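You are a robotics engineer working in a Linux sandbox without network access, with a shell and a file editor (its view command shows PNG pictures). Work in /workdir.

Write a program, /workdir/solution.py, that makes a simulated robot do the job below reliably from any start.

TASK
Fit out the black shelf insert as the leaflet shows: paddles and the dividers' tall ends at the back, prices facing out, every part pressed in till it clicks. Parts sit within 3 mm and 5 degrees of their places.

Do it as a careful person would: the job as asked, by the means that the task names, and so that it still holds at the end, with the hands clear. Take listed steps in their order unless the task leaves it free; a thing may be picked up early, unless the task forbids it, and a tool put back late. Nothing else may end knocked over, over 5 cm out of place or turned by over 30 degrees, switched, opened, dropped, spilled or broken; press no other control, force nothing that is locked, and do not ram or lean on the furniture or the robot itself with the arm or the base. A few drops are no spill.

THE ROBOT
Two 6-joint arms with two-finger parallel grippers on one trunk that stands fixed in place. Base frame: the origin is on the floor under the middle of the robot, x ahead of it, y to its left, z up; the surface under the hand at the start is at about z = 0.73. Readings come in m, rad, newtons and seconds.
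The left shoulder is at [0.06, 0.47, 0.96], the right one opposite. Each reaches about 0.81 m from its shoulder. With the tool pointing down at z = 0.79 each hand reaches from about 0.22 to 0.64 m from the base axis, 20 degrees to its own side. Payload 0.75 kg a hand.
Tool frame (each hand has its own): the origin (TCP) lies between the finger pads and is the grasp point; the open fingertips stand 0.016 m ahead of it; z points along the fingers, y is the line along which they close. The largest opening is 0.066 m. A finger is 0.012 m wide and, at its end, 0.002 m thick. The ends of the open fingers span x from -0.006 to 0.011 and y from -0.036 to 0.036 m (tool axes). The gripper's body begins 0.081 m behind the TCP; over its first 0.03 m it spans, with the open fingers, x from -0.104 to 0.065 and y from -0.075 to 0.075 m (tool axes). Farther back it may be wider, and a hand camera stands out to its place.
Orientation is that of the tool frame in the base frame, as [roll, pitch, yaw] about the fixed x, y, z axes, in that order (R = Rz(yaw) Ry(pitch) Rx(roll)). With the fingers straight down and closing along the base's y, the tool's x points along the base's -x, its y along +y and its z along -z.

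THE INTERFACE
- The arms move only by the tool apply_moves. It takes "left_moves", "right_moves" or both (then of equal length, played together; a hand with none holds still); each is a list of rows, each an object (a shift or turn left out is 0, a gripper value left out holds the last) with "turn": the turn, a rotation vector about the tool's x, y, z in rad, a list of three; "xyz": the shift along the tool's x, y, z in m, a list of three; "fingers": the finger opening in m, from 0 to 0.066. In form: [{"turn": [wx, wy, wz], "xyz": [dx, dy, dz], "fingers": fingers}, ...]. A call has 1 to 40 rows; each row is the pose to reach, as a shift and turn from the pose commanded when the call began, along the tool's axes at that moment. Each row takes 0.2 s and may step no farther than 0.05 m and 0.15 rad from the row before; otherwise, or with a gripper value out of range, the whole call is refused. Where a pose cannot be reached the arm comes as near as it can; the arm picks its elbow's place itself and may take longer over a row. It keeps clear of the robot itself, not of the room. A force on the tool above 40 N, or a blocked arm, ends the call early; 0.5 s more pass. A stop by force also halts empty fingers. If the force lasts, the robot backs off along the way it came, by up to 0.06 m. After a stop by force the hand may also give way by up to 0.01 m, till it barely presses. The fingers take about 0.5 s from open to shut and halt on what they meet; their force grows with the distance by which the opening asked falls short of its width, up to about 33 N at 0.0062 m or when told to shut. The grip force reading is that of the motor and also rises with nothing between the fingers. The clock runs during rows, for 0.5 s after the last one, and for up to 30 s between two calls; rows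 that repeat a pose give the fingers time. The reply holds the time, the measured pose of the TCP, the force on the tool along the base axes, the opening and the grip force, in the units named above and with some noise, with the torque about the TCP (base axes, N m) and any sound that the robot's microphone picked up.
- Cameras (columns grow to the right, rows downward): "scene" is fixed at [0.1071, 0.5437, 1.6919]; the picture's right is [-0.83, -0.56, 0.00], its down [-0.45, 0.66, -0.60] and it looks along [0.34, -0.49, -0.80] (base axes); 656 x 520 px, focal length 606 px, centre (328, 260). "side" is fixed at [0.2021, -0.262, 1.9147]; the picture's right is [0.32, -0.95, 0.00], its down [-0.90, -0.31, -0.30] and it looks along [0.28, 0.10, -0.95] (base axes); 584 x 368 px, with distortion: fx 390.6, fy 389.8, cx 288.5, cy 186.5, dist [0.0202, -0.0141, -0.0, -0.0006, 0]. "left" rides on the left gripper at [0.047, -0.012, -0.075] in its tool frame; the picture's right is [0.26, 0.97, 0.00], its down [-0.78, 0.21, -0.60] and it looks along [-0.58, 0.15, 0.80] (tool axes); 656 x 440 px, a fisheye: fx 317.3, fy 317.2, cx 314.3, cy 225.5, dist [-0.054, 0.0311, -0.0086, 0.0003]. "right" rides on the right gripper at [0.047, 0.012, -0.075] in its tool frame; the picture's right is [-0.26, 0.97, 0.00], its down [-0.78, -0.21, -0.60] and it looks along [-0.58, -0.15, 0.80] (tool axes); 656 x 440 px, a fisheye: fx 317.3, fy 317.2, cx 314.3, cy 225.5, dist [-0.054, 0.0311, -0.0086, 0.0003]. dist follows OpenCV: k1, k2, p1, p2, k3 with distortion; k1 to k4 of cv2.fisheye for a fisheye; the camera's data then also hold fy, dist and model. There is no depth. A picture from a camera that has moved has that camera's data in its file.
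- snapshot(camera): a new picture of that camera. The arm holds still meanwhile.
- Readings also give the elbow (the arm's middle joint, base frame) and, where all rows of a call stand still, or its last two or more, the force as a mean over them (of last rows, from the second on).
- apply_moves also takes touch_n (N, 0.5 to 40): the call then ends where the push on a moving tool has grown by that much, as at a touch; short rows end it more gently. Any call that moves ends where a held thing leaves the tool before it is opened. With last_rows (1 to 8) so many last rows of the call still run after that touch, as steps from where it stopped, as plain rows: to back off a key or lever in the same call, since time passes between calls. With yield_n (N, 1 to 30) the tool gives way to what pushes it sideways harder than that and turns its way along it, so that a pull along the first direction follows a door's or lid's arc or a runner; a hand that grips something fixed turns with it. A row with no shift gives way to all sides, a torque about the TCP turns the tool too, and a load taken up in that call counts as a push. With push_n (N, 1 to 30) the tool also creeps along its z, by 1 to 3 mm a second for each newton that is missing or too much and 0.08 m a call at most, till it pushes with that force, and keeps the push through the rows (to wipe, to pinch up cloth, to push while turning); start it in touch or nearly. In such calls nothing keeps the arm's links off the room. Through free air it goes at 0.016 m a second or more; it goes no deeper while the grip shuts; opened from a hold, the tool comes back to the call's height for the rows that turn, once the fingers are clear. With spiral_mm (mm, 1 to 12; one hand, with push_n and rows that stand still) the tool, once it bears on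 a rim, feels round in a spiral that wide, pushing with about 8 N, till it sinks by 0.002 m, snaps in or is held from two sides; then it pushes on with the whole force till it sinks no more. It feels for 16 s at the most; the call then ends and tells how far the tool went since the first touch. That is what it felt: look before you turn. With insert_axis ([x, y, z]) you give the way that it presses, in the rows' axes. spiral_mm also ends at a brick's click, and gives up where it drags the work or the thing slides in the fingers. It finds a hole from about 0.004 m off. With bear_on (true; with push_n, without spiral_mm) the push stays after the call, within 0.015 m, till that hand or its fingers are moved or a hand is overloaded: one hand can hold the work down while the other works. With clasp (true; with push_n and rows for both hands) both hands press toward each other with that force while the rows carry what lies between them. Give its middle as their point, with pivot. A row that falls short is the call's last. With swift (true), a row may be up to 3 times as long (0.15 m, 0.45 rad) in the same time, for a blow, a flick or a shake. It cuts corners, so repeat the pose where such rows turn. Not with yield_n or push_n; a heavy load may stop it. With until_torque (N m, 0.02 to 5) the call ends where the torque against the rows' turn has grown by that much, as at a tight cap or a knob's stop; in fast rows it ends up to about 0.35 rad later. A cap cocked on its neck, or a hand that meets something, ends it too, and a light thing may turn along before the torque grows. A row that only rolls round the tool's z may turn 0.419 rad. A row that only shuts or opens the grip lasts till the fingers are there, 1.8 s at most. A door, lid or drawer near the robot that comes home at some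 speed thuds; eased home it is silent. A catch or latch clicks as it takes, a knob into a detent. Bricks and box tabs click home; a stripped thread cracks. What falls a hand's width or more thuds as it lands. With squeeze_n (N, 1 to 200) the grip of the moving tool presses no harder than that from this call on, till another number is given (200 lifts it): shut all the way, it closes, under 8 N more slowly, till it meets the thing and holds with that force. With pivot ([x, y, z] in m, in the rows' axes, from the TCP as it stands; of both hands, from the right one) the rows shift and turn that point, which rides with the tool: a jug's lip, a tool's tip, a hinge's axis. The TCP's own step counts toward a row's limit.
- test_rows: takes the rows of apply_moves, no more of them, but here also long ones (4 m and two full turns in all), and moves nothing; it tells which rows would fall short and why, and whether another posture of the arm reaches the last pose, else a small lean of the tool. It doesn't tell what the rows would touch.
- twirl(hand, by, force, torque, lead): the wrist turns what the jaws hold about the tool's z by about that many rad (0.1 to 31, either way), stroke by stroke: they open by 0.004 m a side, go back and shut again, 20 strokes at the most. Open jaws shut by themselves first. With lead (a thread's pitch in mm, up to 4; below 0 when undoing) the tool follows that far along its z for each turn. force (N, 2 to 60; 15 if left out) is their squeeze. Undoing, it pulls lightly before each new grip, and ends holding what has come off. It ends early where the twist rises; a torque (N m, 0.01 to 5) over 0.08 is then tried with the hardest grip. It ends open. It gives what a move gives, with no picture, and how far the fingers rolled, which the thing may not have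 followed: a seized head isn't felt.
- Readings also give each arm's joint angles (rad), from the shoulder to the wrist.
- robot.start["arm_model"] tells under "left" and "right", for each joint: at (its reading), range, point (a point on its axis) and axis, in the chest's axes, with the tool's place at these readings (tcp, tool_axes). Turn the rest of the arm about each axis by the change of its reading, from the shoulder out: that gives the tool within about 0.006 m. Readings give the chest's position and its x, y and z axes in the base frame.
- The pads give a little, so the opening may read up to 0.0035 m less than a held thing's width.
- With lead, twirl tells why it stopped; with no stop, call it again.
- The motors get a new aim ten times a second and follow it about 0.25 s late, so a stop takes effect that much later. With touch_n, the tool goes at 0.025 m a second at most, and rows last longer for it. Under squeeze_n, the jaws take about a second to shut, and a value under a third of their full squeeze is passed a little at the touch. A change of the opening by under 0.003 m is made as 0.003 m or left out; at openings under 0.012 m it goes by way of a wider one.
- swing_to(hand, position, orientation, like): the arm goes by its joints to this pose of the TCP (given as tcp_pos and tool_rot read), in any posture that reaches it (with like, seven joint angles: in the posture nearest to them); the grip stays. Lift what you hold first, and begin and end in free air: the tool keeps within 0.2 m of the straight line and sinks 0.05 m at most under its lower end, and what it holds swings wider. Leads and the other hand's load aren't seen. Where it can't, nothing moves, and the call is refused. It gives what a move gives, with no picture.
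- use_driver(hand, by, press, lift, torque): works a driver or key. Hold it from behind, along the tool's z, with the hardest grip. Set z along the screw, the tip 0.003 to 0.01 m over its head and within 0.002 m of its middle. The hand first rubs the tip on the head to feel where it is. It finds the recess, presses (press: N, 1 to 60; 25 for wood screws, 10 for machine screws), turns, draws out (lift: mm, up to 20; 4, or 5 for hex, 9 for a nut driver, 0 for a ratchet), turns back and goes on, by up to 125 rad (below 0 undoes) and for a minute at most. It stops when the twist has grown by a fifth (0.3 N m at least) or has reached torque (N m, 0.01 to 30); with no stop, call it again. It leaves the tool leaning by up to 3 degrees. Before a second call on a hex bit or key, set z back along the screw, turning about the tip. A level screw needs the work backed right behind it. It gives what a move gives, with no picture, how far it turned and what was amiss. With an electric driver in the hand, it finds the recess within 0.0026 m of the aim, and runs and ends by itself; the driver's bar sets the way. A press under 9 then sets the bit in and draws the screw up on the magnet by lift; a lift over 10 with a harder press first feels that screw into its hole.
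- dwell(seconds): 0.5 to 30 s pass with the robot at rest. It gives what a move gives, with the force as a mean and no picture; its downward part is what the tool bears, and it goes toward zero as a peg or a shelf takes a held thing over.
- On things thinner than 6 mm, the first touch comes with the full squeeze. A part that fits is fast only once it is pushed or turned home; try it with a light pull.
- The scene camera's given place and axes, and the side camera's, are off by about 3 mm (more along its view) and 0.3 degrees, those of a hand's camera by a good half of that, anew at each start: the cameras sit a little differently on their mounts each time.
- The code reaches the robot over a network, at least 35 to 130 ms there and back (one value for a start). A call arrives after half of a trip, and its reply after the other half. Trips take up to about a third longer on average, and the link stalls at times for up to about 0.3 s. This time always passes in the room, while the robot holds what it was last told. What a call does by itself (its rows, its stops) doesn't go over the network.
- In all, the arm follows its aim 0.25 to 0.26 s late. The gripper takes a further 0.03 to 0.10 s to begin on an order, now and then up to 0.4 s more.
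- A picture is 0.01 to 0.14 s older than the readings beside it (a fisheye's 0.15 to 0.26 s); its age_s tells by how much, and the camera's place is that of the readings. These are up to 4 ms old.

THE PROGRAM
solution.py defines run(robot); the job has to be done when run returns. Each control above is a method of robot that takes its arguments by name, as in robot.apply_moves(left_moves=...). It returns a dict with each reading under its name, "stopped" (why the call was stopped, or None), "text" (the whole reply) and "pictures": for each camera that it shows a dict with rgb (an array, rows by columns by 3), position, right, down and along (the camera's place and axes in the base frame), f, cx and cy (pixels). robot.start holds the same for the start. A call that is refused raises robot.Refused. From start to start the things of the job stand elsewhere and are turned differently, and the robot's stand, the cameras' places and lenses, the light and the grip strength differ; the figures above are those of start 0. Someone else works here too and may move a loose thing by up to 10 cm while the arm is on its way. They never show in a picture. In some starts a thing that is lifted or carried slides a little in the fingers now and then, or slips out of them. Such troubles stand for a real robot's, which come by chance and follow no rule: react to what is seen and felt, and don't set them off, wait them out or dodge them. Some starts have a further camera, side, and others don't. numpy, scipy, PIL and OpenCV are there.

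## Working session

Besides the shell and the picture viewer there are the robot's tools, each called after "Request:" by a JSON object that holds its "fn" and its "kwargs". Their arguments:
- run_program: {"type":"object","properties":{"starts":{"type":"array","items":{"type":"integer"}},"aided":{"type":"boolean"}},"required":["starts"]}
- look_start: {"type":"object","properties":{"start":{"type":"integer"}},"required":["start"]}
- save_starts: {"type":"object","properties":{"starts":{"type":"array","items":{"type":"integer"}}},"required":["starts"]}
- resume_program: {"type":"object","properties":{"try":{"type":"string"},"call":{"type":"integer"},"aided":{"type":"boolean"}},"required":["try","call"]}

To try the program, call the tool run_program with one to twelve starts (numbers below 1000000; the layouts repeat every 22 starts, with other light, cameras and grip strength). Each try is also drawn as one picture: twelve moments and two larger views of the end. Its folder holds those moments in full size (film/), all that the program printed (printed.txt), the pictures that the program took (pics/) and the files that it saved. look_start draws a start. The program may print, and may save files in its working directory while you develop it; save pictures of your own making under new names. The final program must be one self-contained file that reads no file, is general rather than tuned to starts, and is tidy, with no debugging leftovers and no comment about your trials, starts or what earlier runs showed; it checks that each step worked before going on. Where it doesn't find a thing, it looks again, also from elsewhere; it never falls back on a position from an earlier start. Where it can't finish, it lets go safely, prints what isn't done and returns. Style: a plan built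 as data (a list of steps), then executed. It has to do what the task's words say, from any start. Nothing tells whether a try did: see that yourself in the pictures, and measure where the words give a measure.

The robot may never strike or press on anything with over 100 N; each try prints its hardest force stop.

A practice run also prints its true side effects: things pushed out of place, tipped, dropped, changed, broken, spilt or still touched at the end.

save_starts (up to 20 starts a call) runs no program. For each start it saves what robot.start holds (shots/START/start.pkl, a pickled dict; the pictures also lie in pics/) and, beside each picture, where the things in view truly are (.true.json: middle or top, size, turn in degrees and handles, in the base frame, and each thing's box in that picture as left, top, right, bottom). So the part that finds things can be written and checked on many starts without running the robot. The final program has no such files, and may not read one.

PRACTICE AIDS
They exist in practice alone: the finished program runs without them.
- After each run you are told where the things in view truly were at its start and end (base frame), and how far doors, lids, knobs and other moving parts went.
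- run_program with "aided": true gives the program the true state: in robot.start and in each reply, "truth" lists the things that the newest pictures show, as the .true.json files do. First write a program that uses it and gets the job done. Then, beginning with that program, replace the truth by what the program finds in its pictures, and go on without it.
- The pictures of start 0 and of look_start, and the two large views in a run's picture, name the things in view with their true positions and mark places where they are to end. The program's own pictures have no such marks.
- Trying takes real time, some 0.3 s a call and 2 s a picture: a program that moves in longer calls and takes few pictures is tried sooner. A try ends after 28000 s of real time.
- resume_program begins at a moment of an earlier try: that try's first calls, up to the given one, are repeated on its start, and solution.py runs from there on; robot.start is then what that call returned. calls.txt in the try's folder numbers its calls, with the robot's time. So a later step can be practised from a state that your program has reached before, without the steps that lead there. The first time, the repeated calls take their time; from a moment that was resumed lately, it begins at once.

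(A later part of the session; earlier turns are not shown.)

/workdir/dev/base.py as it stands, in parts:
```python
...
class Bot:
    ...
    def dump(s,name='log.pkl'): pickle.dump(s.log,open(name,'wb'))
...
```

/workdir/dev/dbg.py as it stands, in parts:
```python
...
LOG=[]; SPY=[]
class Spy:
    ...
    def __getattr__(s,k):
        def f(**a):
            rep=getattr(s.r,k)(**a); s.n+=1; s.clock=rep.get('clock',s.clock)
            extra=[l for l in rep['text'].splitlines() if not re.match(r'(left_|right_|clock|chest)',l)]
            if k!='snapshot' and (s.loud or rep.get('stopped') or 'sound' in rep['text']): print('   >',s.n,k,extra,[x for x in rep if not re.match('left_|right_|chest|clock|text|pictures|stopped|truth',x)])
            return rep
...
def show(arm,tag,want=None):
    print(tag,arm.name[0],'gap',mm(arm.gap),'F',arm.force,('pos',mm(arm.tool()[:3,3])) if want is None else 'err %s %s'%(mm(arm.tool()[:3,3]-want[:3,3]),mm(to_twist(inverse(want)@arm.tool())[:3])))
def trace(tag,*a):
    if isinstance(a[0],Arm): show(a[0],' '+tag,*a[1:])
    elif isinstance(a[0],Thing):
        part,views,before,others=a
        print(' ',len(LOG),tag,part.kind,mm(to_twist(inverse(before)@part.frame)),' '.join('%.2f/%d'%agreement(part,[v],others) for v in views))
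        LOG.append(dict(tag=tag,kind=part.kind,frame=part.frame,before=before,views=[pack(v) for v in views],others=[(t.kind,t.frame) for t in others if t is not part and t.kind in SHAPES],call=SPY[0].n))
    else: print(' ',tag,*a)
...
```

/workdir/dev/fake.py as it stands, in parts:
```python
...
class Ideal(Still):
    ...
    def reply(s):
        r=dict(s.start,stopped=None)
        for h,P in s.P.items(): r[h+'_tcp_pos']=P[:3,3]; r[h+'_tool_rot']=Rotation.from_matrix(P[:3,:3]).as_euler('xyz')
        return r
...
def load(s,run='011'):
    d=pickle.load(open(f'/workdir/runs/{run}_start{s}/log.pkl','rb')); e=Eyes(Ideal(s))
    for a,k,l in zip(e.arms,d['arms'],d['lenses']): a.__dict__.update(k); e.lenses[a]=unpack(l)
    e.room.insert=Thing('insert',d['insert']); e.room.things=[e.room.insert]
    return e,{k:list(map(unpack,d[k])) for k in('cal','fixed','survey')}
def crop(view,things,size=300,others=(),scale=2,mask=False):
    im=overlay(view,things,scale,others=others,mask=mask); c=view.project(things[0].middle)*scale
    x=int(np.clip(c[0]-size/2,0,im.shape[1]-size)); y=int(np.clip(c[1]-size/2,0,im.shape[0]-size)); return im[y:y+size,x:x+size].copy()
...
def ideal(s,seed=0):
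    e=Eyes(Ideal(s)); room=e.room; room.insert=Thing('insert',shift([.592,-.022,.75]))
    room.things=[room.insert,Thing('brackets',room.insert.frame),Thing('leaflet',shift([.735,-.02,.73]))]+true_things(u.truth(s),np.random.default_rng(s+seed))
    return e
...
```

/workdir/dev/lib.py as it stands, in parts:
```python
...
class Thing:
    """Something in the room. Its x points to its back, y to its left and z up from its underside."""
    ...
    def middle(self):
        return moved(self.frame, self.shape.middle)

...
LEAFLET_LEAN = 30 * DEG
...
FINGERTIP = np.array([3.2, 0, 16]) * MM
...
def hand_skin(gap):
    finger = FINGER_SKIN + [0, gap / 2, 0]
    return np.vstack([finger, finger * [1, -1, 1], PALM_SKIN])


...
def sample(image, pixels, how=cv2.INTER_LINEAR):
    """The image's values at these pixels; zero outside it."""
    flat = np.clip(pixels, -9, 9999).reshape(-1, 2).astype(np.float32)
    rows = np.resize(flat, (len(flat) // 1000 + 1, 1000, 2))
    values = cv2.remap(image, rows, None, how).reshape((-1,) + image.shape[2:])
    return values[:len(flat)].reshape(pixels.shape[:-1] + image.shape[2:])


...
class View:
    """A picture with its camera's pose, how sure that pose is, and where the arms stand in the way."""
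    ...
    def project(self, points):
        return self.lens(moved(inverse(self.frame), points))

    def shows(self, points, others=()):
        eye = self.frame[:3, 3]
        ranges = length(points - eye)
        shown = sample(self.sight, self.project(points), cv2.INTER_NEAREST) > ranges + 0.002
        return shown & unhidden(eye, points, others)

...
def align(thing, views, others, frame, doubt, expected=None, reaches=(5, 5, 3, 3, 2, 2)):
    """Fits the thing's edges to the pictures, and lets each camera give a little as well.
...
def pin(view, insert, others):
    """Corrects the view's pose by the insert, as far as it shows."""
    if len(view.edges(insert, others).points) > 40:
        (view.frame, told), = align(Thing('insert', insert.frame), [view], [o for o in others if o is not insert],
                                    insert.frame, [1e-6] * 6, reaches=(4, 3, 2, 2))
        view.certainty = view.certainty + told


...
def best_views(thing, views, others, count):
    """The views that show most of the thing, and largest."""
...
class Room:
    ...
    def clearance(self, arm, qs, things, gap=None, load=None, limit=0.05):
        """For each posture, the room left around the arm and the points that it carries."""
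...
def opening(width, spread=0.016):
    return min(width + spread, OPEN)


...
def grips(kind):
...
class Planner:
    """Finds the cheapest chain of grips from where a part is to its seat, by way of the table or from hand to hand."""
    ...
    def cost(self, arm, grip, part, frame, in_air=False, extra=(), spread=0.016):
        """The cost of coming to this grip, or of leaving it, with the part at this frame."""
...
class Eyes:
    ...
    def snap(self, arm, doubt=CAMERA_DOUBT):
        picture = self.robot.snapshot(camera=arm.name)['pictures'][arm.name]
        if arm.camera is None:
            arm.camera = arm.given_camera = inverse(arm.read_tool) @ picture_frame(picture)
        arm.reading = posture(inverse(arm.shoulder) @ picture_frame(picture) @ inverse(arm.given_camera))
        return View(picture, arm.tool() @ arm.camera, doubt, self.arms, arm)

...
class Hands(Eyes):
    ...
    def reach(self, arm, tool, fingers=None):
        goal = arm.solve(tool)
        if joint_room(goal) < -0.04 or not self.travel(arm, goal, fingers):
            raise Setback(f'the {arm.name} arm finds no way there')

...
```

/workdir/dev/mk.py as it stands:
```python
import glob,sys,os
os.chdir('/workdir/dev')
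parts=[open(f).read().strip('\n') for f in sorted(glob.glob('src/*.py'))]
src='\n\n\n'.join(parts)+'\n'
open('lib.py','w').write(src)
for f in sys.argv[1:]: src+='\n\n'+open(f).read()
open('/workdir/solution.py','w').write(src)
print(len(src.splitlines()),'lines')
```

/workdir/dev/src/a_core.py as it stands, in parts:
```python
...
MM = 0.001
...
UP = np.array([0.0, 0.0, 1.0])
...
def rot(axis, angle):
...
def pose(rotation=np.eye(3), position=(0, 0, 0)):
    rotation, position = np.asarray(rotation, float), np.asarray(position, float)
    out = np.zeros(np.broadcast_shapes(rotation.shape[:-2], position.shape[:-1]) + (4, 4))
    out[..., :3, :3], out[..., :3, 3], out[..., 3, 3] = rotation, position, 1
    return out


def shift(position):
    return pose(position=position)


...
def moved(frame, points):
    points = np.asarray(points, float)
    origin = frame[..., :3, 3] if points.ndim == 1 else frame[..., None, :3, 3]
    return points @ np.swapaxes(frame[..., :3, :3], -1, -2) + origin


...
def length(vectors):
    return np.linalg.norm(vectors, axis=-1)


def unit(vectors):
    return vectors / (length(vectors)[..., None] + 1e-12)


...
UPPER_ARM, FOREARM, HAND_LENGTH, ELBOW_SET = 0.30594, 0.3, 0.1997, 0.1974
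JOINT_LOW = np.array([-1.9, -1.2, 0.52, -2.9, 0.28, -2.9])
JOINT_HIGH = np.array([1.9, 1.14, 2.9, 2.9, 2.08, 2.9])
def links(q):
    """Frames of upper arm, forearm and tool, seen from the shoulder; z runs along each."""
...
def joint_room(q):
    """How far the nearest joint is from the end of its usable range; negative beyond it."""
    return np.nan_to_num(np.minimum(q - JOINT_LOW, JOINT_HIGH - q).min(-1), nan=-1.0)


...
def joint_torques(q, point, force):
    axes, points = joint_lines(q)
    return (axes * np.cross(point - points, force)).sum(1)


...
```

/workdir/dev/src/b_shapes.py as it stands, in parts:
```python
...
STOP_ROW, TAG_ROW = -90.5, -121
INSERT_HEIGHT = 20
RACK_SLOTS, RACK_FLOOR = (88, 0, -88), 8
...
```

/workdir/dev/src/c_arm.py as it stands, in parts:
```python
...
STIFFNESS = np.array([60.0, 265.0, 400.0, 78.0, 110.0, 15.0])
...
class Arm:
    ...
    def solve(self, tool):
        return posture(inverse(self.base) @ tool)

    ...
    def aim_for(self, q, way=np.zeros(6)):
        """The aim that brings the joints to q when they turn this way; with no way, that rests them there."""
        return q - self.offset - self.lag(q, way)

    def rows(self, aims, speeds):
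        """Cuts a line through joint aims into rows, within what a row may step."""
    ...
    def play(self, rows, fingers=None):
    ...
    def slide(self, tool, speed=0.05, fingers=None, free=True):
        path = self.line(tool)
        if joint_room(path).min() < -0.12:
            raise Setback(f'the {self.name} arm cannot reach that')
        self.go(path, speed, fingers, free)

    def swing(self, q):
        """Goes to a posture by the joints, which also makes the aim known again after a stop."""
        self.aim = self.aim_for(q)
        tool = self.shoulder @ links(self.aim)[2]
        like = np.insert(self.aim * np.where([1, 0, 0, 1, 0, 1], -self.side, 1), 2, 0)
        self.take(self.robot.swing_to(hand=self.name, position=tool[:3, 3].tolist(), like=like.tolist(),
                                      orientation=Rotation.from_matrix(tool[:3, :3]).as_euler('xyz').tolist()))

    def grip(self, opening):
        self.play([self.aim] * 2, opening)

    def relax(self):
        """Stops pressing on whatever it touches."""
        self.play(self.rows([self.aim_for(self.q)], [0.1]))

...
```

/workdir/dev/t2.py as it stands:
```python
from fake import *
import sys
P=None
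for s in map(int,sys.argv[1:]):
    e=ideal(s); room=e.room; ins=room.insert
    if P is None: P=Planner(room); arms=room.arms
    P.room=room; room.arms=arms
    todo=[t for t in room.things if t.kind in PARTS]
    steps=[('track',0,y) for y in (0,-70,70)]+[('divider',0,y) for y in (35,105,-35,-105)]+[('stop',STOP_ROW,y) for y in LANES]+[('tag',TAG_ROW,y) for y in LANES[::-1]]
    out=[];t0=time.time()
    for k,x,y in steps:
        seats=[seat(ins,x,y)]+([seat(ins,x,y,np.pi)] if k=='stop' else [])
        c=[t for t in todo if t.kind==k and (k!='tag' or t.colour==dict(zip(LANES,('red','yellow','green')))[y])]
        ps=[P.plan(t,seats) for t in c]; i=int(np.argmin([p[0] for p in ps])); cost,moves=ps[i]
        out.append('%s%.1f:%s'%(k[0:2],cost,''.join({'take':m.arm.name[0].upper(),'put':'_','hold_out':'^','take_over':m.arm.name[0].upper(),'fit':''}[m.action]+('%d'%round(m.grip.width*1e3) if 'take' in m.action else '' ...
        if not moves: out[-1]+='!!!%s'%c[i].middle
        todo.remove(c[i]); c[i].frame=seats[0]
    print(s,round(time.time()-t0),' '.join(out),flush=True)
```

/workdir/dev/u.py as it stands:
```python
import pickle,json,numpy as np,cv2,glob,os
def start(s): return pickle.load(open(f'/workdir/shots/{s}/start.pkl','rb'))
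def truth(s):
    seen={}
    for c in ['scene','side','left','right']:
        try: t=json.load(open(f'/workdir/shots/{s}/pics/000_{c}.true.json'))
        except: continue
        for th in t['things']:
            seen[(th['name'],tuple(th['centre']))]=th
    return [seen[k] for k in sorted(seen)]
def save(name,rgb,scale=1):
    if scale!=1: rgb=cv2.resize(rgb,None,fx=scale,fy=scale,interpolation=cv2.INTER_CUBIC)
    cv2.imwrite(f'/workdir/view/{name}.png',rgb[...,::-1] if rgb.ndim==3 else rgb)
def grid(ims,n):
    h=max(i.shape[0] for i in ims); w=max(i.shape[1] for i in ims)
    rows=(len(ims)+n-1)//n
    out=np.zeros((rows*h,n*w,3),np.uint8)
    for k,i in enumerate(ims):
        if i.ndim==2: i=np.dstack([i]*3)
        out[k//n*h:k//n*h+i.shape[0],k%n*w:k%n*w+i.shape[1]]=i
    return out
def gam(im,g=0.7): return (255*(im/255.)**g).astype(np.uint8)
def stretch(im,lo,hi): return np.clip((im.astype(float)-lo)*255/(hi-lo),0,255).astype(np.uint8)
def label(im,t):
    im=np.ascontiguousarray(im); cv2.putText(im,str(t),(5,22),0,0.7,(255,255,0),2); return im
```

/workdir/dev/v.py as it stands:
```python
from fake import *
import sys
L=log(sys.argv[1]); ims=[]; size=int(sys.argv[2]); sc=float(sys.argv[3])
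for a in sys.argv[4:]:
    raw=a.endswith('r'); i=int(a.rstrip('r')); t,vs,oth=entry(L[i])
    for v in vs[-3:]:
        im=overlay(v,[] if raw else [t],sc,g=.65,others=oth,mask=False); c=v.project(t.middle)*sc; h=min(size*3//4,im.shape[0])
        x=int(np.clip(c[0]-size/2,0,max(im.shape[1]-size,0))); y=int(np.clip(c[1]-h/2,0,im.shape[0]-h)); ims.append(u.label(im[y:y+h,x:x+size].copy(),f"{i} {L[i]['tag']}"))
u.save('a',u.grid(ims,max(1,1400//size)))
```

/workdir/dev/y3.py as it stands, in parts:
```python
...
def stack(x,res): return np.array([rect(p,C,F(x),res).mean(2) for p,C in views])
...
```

View /workdir/view/a.png

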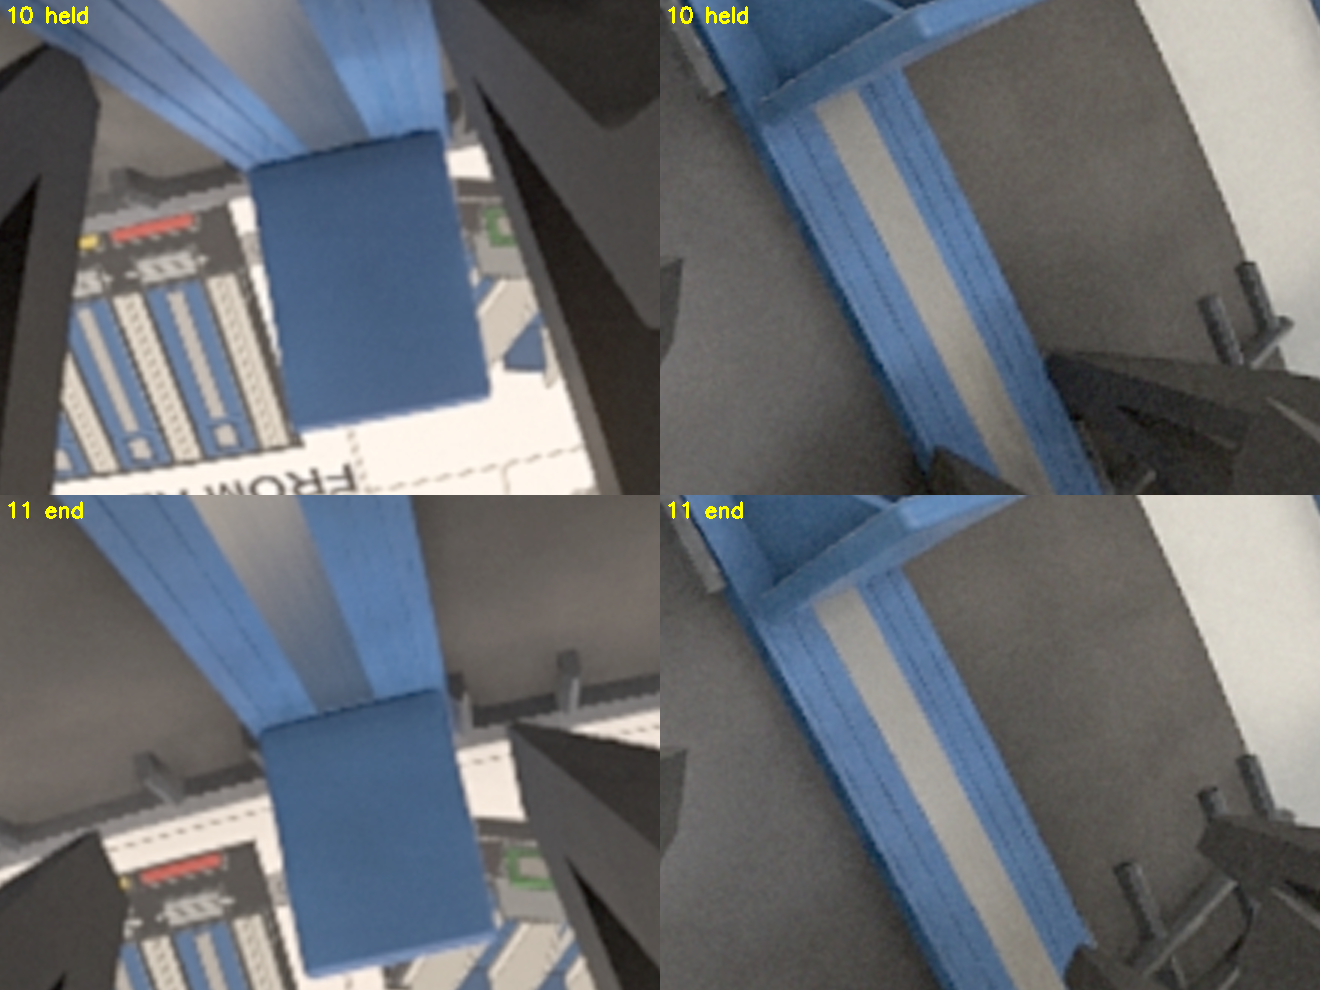

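```bash
cd /workdir/dev; python3 - <<'EOF'
s=open('dbg.py').read()
s=s.replace("""if not re.match(r'(left_|right_|clock|chest)',l)]""","""if not re.match(r'(left_|right_|clock|chest|\\w+ joints allow)',l)]""").replace("""'left_|right_|chest|clock|text|pictures|stopped|truth'""","""'left|right|chest|clock|text|pictures|stopped|truth'""")
s+='''
def resume(robot,cls,s):
    d=pickle.load(open(f'/workdir/runs/011_start{s}/log.pkl','rb')); e=cls(robot)
    for a,k,l in zip(e.arms,d['arms'],d['lenses']):
        a.__dict__.update({n:k[n] for n in('base','offset','camera','given_camera')}); a.swing(a.q)
        v=View.__new__(View); v.__dict__.update(l); e.lenses[a]=v
    e.room.things=[Thing(k,f) for k,f in pickle.load(open(f'/workdir/dev/things{s}.pkl','rb'))]; e.room.insert=e.room.things[0]
    return e
'''
open('dbg.py','w').write(s)
EOF
cat > x4.py <<'EOF'
def poke(e,arm,point,forces):
    room=e.room; r=np.random.default_rng(0); n=3000
    R=rot(Z,r.uniform(-np.pi,np.pi,n))@rot(Y,np.pi-r.uniform(0,1,n))@rot(Z,r.uniform(-np.pi,np.pi,n))
    T=pose(R,point)@shift(-FINGERTIP); low=moved(T,hand_skin(0)[:650])[...,Z].min(1); T=shift((point[2]-low)[:,None]*UP)@T
    qs=arm.solve(T); ok=np.nonzero(joint_room(qs)>.1)[0]; ok=ok[np.argsort(T[ok,2,2])]
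    i=next(i for i in ok if room.clearance(arm,arm.solve(shift(.003*UP)@T[i]),room.things,0.)[0]>.002); T=T[i]; print('lean',np.degrees(np.arccos(-T[2,2])),qs[i])
    e.reach(arm,shift(.03*UP)@T); arm.grip(0); show(arm,'shut')
    for h in(.012,.004,.001,-.003): arm.slide(shift(h*UP)@T,.03,free=False); show(arm,'h %g'%h,T)
    e.robot.loud=True
    for F in forces:
        q=arm.q; pushed=arm.aim_for(q,np.array([0,1,1,0,0,0]))+joint_torques(q,moved(links(q)[2],FINGERTIP),-F*UP)/STIFFNESS
        arm.play(arm.rows([pushed],[0.025])+[pushed]*3); show(arm,'press %d'%F,T)
    e.robot.loud=False
    arm.relax(); show(arm,'relax',T); arm.slide(shift(.04*UP)@T)
def run(robot):
    robot=Spy(robot); e=resume(robot,Hands,1); room=e.room; arm=e.arms[1]
    part=[t for t in room.things if t.kind=='track' and t.frame[2,2]>.9][0]; seat=part.frame=room.insert.frame
    try:
        poke(e,arm,moved(seat,[-.01,0,.006]),(3,6,10,14,18,22,26,30))
        views=[e.snap(a) for a in e.arms]
        for v in views: pin(v,room.insert,room.things)
        align(part,views,room.things,part.frame,[.05,.05,.05,.003,.003,.003]); trace('end',part,views,seat,room.things)
    finally: pickle.dump(LOG,open('log.pkl','wb'))
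EOF
python3 mk.py dbg.py x4.py
```

```text
1597 lines
```

Request:
{"fn": "resume_program", "kwargs": {"try": "runs/013_start1", "call": 56}}

```text
start 1: the program ran to its end; ended at 168 s after 20 calls; force stops 0; side effects: none; picture: runs/014_start1/film.png
truly, at the start (base frame, m): pusher track middle [0.539, -0.216, 0.759], turned -88.0 degrees; pusher track middle [0.562, -0.338, 0.75], turned -88.0 degrees; pusher track middle [0.377, -0.449, 0.75], turned 169.0 degrees; shelf divider middle [0.64, 0.167, 0.738], turned -119.0 degrees; shelf divider middle [0.59, 0.25, 0.76], turned -90.0 degrees; shelf divider middle [0.553, 0.307, 0.76], turned -99.0 degrees; shelf divider middle [0.612, 0.441, 0.736], turned -151.0 degrees; front stop middle [0.423, 0.039, 0.736], turned 90.0 degrees; front stop middle [0.637, -0.423, 0.736], turned 55.0 degrees; front stop middle [0.43, -0.291, 0.736], turned -66.0 degrees; red lane tag middle [0.432, 0.18, 0.757], turned -92.0 degrees; yellow lane tag middle [0.439, 0.356, 0.757], turned -92.0 degrees; green lane tag middle [0.435, 0.268, 0.757], turned -92.0 degrees; tag rack middle [0.435, 0.268, 0.739], turned -92.0 degrees
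truly, at the end (base frame, m): pusher track middle [0.59, -0.02, 0.781], turned -90.0 degrees; pusher track middle [0.562, -0.338, 0.75], turned -88.0 degrees; pusher track middle [0.377, -0.449, 0.75], turned 169.0 degrees; shelf divider middle [0.64, 0.167, 0.738], turned -119.0 degrees; shelf divider middle [0.59, 0.25, 0.76], turned -90.0 degrees; shelf divider middle [0.553, 0.307, 0.76], turned -99.0 degrees; shelf divider middle [0.612, 0.441, 0.736], turned -151.0 degrees; front stop middle [0.423, 0.039, 0.736], turned 90.0 degrees; front stop middle [0.637, -0.423, 0.736], turned 55.0 degrees; front stop middle [0.43, -0.291, 0.736], turned -66.0 degrees; red lane tag middle [0.432, 0.18, 0.757], turned -92.0 degrees; yellow lane tag middle [0.439, 0.356, 0.757], turned -92.0 degrees; green lane tag middle [0.435, 0.268, 0.757], turned -92.0 degrees; pusher shelf leaflet middle [0.829, -0.001, 0.863], turned -91.0 degrees; tag rack middle [0.435, 0.268, 0.739], turned -92.0 degrees
lean 36.64307755702502 [ 0.705  1.031  0.982  0.052  0.494 -0.732]
shut r gap 0.0 F [-1.6 -1.6 -0.2] ('pos', array([573.8, -26.9, 808.9]))
h 0.012 r gap 0.0 F [-0.4 -0.8 -2.1] err [-0.3  0.2 11. ] [-1.3 -2.6  0.4]
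h 0.004 r gap 0.0 F [-7.  -6.4 -1.8] err [-0.2  0.2  4. ] [-3.6  1.6 -2.5]
h 0.001 r gap 0.0 F [ 2.9  3.  -2.1] err [-0.8  1.6  0.1] [-1.7 -2.  -0.8]
h -0.003 r gap 0.0 F [ 5.8  5.5 -1.1] err [ 0.4  1.7 -0.1] [ 3.8 -7.8 -1. ]
   > 9 apply_moves [] []
press 3 r gap 0.0 F [-2.9 -1.4  8.5] err [ 0.4  1.8 -0.4] [ 3.9 -9.3 -4.2]
   > 10 apply_moves [] []
press 6 r gap 0.0 F [ 3.2  3.8 11.4] err [ 0.4  1.8 -0.8] [  4.3 -11.5  -4.1]
   > 11 apply_moves [] []
press 10 r gap 0.0 F [-6.  -5.2 14.5] err [ 0.4  1.8 -1. ] [  5.4 -11.4  -6.1]
   > 12 apply_moves ['heard: snap'] ['heard']
press 14 r gap 0.0 F [ 9.6  9.8 18.3] err [ 0.2  1.8 -1.7] [  5.4 -11.4  -6.1]
   > 13 apply_moves [] []
press 18 r gap 0.0 F [-3.3 -2.2 19.6] err [ 0.1  1.8 -1.6] [  4.5 -11.2  -8.1]
   > 14 apply_moves [] []
press 22 r gap 0.0 F [-0.6 -0.5 23.5] err [ 0.1  1.8 -1.7] [  3.5 -12.   -9.7]
   > 15 apply_moves [] []
press 26 r gap 0.0 F [-2.6 -2.1 25.7] err [ 0.1  1.8 -1.7] [  2.6 -10.9 -12.2]
   > 16 apply_moves [] []
press 30 r gap 0.0 F [-4.  -3.2 27.1] err [ 0.1  1.8 -1.8] [  2.2 -10.4 -13.4]
relax r gap 0.0 F [-4.5 -5.  -0.7] err [ 0.4  1.8 -0.1] [  0.2  -9.5 -13.9]
  0 end track [ 2.9 -1.5 -0.6 -0.1 -0.1  0.3] 0.81/286 0.73/213
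```

```bash
cd /workdir/dev
sed -i 's/^INSERT_HEIGHT = 20/INSERT_HEIGHT = 22/' src/b_shapes.py; sed -i 's/-2.9, 0.28, -2.9\]/-2.9, 0.2, -2.9]/' src/a_core.py; sed -i 's/shift(\[.592,-.022,.75\])/shift([.591,-.02,.752])/' fake.py; python3 mk.py
export OMP_NUM_THREADS=1; (timeout 570 python3 t2.py 0 1 2 3 4 5 6 7 8 9 10 > o1.txt &  timeout 570 python3 t2.py 11 12 13 14 15 16 17 18 19 20 21 > o2.txt; wait); cat o1.txt o2.txt | sed 's/ ta.*//'; head -1 o1.txt | sed 's/.* st[^ ]* ta/ta/'
```

```text
1530 lines
0 51 tr6.0:R5_R40 tr5.6:R6_R5_R38 trinf:!!![ 0.77  -0.495  0.75 ] di0.8:L4 di0.4:L4 di2.7:L4_R4 di3.7:L4^R4 st3.9:R8_L58 st3.2:R58 st4.3:R8_R58
1 25 tr3.9:R40 tr4.9:R5_R38 tr5.4:R6^L40 di1.0:L4 di0.5:L4 di3.9:L4^R4 di3.9:L4^R4 st1.9:L58 st4.1:R8_R58 st4.0:R8_R58
2 23 tr3.8:R40 tr5.5:R6_R5_R38 tr5.7:R6^L40 di0.8:L4 di0.4:L4 di2.6:L4_R4 di3.8:L4^R4 st3.9:R8_L58 st2.5:R58 stinf:!!![ 0.668 -0.18   0.736]
3 27 tr3.9:R40 tr4.5:R5_R38 tr5.8:R6^L40 di0.9:L4 di0.3:L4 di2.7:L4_R4 di3.8:L4^R4 st3.8:R8_L58 st2.5:R58 st2.4:R58
4 24 tr5.5:R5_R40 tr5.3:R6_R5_R38 trinf:!!![ 0.716 -0.377  0.75 ] di1.1:L4 di0.4:L4 di3.8:L4^R4 di3.9:L4^R4 st1.2:R3 st2.5:R58 st4.1:R8_R58
5 25 tr7.8:R6_R5_R40 tr6.0:R6_R5_R38 tr5.9:R6^L40 di0.9:L4 di6.0:L4^R4_L4 di3.8:L4^R4 di3.9:L4^R4 st3.9:R8_L58 st2.5:R58 st3.8:R8_R58
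6 44 tr5.3:R5_R40 tr3.3:R5_R38 tr5.7:R6^L40 di1.1:L4 di0.3:L4 di3.8:L4^R4 di3.8:L4^R4 st4.1:R58_L3 st3.6:R58 st5.5:R58_R58
7 25 tr6.0:R5_R40 tr2.3:R38 tr5.3:R6^L40 di0.9:L4 di0.3:L4 di2.9:L4_R4 di3.7:L4^R4 st4.0:R8_L58 st2.5:R58 st3.7:R58
8 30 tr5.3:R5_R40 tr3.4:R5_R38 tr5.3:R6^L40 di0.8:L4 di0.4:L4 di3.8:L4^R4 di3.7:L4^R4 st4.0:R8_L58 st2.7:R58 st5.8:R58_R58
9 24 tr5.2:R5_R40 tr4.4:R5_R38 tr5.7:R6^L40 di1.1:L4 di0.4:L4 di3.9:L4^R4 di4.5:L4^R4 st3.9:R8_L58 st2.5:R58 stinf:!!![ 0.687 -0.171  0.736]
10 27 tr5.4:R5_R40 tr3.2:R5_R38 tr5.9:R6^L40 di0.9:L4 di0.3:L4 di3.8:L4^R4 di3.9:L4^R4 st2.0:L58 st2.7:R58 st6.3:R58_R58
11 60 tr6.2:R5_R40 tr4.2:R5_R40 tr5.4:R6^L40 di3.3:L4_L4 di5.8:L4^R4_L4 di3.8:L4^R4 di3.7:L4^R4 st3.9:R8_L58 st2.5:R58 st4.0:R8_R58
12 22 tr3.9:R40 tr1.2:R38 tr5.2:R5_L40 di1.0:L4 di6.0:L4^R4_L4 di3.8:L4^R4 di3.8:L4^R4 st3.9:R8_L58 st2.5:R58 stinf:!!![ 0.753 -0.397  0.736]
13 26 tr5.4:R5_R40 tr3.4:R5_R38 tr5.5:R5^L40 di0.9:L4 di0.5:L4 di3.8:L4^R4 di3.9:L4^R4 st3.9:L8_L58 st2.5:R58 st2.6:R58
14 35 tr3.9:R40 tr1.7:R38 tr4.9:R5_L40 di1.0:L4 di0.3:L4 di3.8:L4^R4 di3.7:L4^R4 st3.9:R8_L58 st4.3:R8_R58 st5.4:R58_R58
15 37 tr3.9:R40 tr1.4:R38 tr5.3:R38_L40 di1.0:L4 di0.4:L4 di2.6:L4_R4 di3.8:L4^R4 st4.1:R8_L58 st4.2:R8_R58 st5.4:R58_R58
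16 27 tr5.8:R38_R40 tr5.1:L6^R40 tr5.4:R6^L40 di0.9:L4 di0.3:L4 di3.9:L4^R4 di3.9:L4^R4 st4.0:R8_L58 st2.6:R58 st4.0:R8_R58
17 27 tr5.3:R5_R40 tr3.7:R5_R38 tr7.2:R6^L40 di1.0:L4 di6.3:L4^R4_L4 di3.7:L4^R4 di3.7:L4^R4 st4.2:R8_L58 st2.5:R58 st3.9:R8_R58
18 27 tr5.4:R5_R40 tr5.6:R6_R5_R38 tr7.7:R6_R5_L40 di0.7:L4 di0.3:L4 di3.8:L4^R4 di3.7:L4^R4 st0.9:L3 st3.2:R58 st3.9:R8_R58
19 23 tr3.9:R40 tr3.4:R5_R38 tr5.5:R6^L40 di0.8:L4 di0.4:L4 di3.8:L4^R4 di3.9:L4^R4 st4.0:R8_L58 st4.2:R8_R58 stinf:!!![ 0.715 -0.297  0.736]
20 33 tr7.3:R6_R5_R40 tr3.4:R5_R38 tr5.3:R5_L40 di0.8:L4 di0.3:L4 di2.8:L4_R4 di3.8:L4^R4 st4.0:R8_L58 st4.4:R8_R58 st4.5:R8_R58
21 23 tr4.1:R40 tr3.4:R5_R38 tr6.7:R6^L40 di1.0:L4 di6.0:L4^R4_L4 diinf:!!![0.604 0.177 0.736] diinf:!!![0.736 0.374 0.736] st4.1:R8_L58 st3.8:R58 st3.9:R8_R58
ta2.7:L7_R7 ta1.2:L7 ta0.6:L7
```

```bash
cd /workdir/dev; cat > t5.py <<'EOF'
from fake import *
import collections
for s,xy in((0,(.77,-.495)),(4,(.716,-.377)),(2,(.668,-.18)),(9,(.687,-.171)),(12,(.753,-.397)),(19,(.715,-.297)),(21,(.604,.177)),(21,(.736,.374))):
    e=ideal(s); room=e.room; P=Planner(room); part=min(room.things,key=lambda t:length(t.middle[:2]-xy))
    room.things=room.things[:3]+[t for t in room.things[3:] if t.kind=='rack']
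    arm=room.arms[int(xy[1]<0)]; d=part.middle-arm.base[:3,3]; az=np.arctan2(d[1],d[0]); ax=part.frame[:3,X if part.kind!='stop' else Y]
    print(s,part.kind,'dist %.3f'%length(d[:2]),'long axis vs radial',round(np.degrees(np.arctan2(ax[1],ax[0])-az))%360)
    r=[]
    for g in grips(part.kind):
        T=part.frame@g.hand; low=moved(T,hand_skin(opening(g.width)))[:,2].min()-.73
        if abs(T[2,1])>.35 or low<0: continue
        q=arm.solve(T); w=T[:3,3]-HAND_LENGTH*T[:3,2]-arm.base[:3,3]
        r.append((-joint_room(q)+length(w)*(joint_room(q)==-1),g,q,length(w),low,T))
    for x,g,q,w,low,T in sorted(r,key=lambda x:x[0])[:3]:
        print('   w',round(g.width*1e3),'lean',round(np.degrees(np.arccos(-T[2,2]))),q.round(2),'wrist %.3f low %.1f'%(w,low*1e3),P.cost(arm,g,part,part.frame).round(2),[(t.kind,(room.clearance(arm,q,[t],opening(g.width))*1e3).round(1)) for t in room.things if np.isfinite(q).all() and room.clearance(arm,q,[t],opening(g.width))<0])
EOF
python3 t5.py
```

```text
0 track dist 0.710 long axis vs radial 31
   w 6 lean 45 [-0.27  1.09  1.    0.94  0.65  1.7 ] wrist 0.558 low 5.3 inf [('insert', array([-70.9])), ('brackets', array([-70.9])), ('leaflet', array([-70.9])), ('rack', array([-70.9]))]
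   w 6 lean 53 [-0.28  1.09  1.02  1.18  0.64 -1.66] wrist 0.555 low 20.8 inf [('insert', array([-67.2])), ('brackets', array([-67.2])), ('leaflet', array([-67.2])), ('rack', array([-67.2]))]
   w 6 lean 53 [-0.29  1.09  1.06  1.23  0.64 -1.72] wrist 0.550 low 10.8 inf [('insert', array([-71.7])), ('brackets', array([-71.7])), ('leaflet', array([-71.7])), ('rack', array([-71.7]))]
4 track dist 0.663 long axis vs radial 63
   w 6 lean 38 [-0.12  1.14  0.77  0.7   1.19 -1.61] wrist 0.581 low 20.9 inf []
   w 6 lean 30 [-0.09  1.14  0.73  0.55  1.21  1.63] wrist 0.585 low 21.3 inf [('insert', array([-4.5])), ('brackets', array([-4.5])), ('leaflet', array([-4.5])), ('rack', array([-4.5]))]
   w 6 lean 38 [-0.13  1.15  0.78  0.7   1.18  1.51] wrist 0.580 low 21.0 inf [('insert', array([-11.9])), ('brackets', array([-11.9])), ('leaflet', array([-11.9])), ('rack', array([-11.9]))]
2 stop dist 0.674 long axis vs radial 316
   w 8 lean 46 [ 0.63  1.16  0.85 -0.88  0.73  1.59] wrist 0.574 low 9.8 inf [('insert', array([-4.6]))]
   w 8 lean 46 [ 0.64  1.16  0.86 -0.9   0.73 -1.53] wrist 0.573 low 2.7 inf [('insert', array([-17.4])), ('brackets', array([-4.4])), ('leaflet', array([-4.3])), ('rack', array([-4.3]))]
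   w 8 lean 38 [ 0.61  1.17  0.78 -0.64  0.77 -1.78] wrist 0.580 low 9.8 inf [('insert', array([-7.4]))]
9 stop dist 0.695 long axis vs radial 268
   w 58 lean 43 [ 0.46  1.06  1.07 -0.15  0.26  0.19] wrist 0.549 low 1.2 inf [('insert', array([-7.9]))]
   w 58 lean 43 [ 0.46  1.08  1.02 -0.14  0.28  0.17] wrist 0.555 low 1.2 inf [('insert', array([-9.7]))]
   w 58 lean 36 [ 0.45  1.11  0.9  -0.06  0.5   0.1 ] wrist 0.569 low 1.2 inf [('insert', array([-7.5]))]
12 stop dist 0.697 long axis vs radial 233
   w 58 lean 51 [ 0.28  1.22  0.81 -1.04  0.72  1.51] wrist 0.578 low 1.2 inf []
   w 58 lean 43 [ 0.26  1.23  0.72 -0.78  0.78 -1.88] wrist 0.586 low 1.2 inf [('insert', array([-5.8])), ('brackets', array([-5.8])), ('leaflet', array([-5.8])), ('rack', array([-5.8]))]
   w 58 lean 51 [ 0.28  1.24  0.76 -1.02  0.73  1.47] wrist 0.582 low 1.2 inf []
19 stop dist 0.677 long axis vs radial 305
   w 58 lean 54 [ 0.08  1.15  1.    1.26  0.65 -1.73] wrist 0.558 low 1.2 inf []
   w 58 lean 47 [ 0.11  1.15  0.92  0.95  0.67 -1.42] wrist 0.567 low 1.2 inf []
   w 58 lean 54 [ 0.09  1.16  0.96  1.24  0.65 -1.69] wrist 0.562 low 1.2 inf []
21 divider dist 0.618 long axis vs radial 245
   w 4 lean 31 [-0.74  1.09  0.88  0.57  1.26  1.59] wrist 0.571 low 11.9 0.96 []
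   w 4 lean 31 [-0.73  1.09  0.86  0.57  1.27 -1.53] wrist 0.573 low 11.9 0.9 []
   w 4 lean 38 [-0.77  1.09  0.91  0.71  1.25 -1.64] wrist 0.568 low 11.9 0.95 []
21 divider dist 0.683 long axis vs radial 244
   w 4 lean 60 [-0.47   nan   nan   nan   nan   nan] wrist 0.616 low 5.9 inf []
   w 4 lean 53 [-0.45   nan   nan   nan   nan   nan] wrist 0.618 low 11.9 inf []
   w 4 lean 46 [-0.43   nan   nan   nan   nan   nan] wrist 0.621 low 4.7 inf []
```

```bash
cd /workdir/dev; cat > t6.py <<'EOF'
from fake import *
ims=[]
for s in (1,16):
    e,V=load(s); th=[Thing(k,f) for k,f in pickle.load(open(f'things{s}.pkl','rb'))]; rack=th[2]
    vs=best_views(rack,V['survey'],th,3)+V['fixed'][:1]
    for v in vs: ims.append(crop(v,[rack],330,th,scale=1.5 if v.fisheye else 2) if 0 else cv2.resize(u.gam(cv2.getRectSubPix(v.rgb,(230,200),tuple(map(float,v.project(rack.middle)))),.8),None,fx=1.5,fy=1.5,interpolation=cv2.INTER_CUBIC))
    lf=th[1]; p=moved(lf.frame,np.array([0,-127,45])@rot(Y,LEAFLET_LEAN).T*MM)
    for v in best_views(lf,V['survey']+V['cal']+V['fixed'],th[:1],4): ims.append(cv2.resize(cv2.getRectSubPix(v.rgb,(115,100),tuple(map(float,v.project(p)))),None,fx=3,fy=3,interpolation=cv2.INTER_CUBIC))
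u.save('a',u.grid(ims,4))
EOF
python3 t6.py
```

```text
(no output)
```

View /workdir/view/a.png

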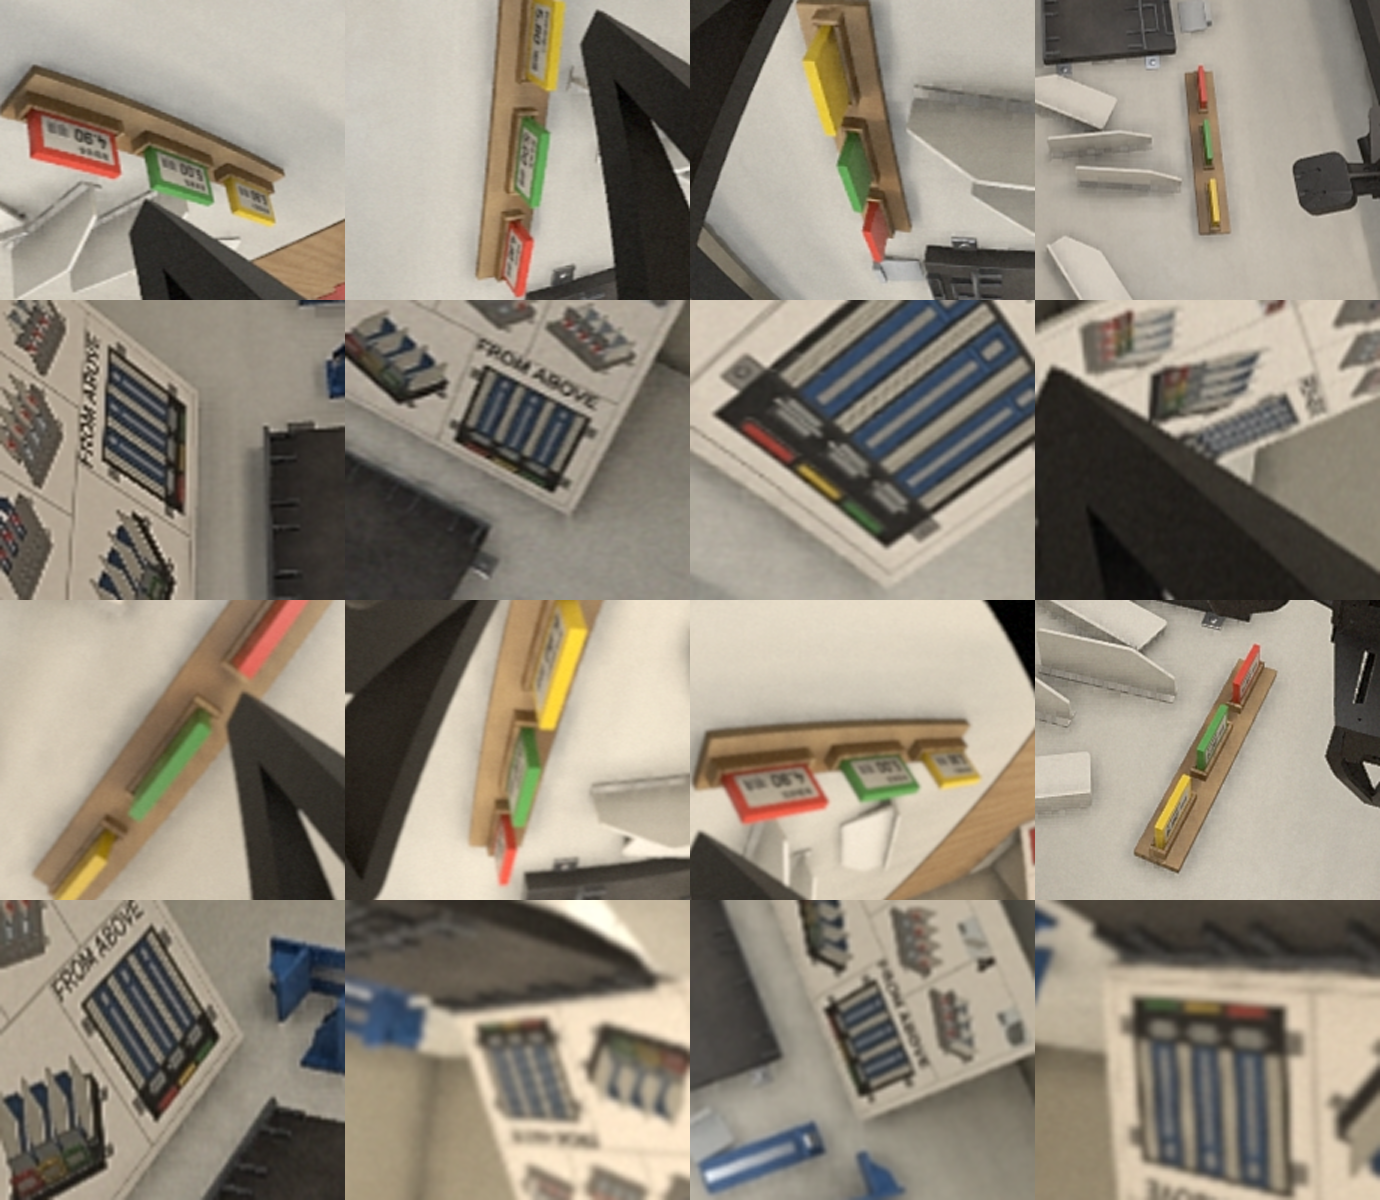

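```bash
cd /workdir/dev; cat > t7.py <<'EOF'
from fake import *
e,V=load(1); ins=e.room.insert; ims=[]
for x,y in((-92,140),(46,140),(-92,-140),(46,-140)):
    g=np.stack(np.meshgrid(np.arange(30,-30,-.2)+x,np.arange(30,-30,-.2)+y,-19,indexing='ij'),-1)[:,:,0]*MM; p=moved(ins.frame,g)
    c=p[150,150]; vs=sorted([v for v in V['cal']+V['survey'] if v.shows(c[None],[ins])[0]],key=lambda v:length(v.frame[:3,3]-c)/unit(v.frame[:3,3]-c)[2])
    for v in vs[:2]:
        im=u.gam(sample(v.rgb,v.project(p)),.7); im[::50,::4]=im[::4,::50]=(255,0,0); ims.append(u.label(im,f'{x},{y} {(v.frame[:3,3]-c).round(2)}'[:40]))
u.save('a',u.grid(ims,4))
EOF
python3 t7.py
```

```text
(no output)
```

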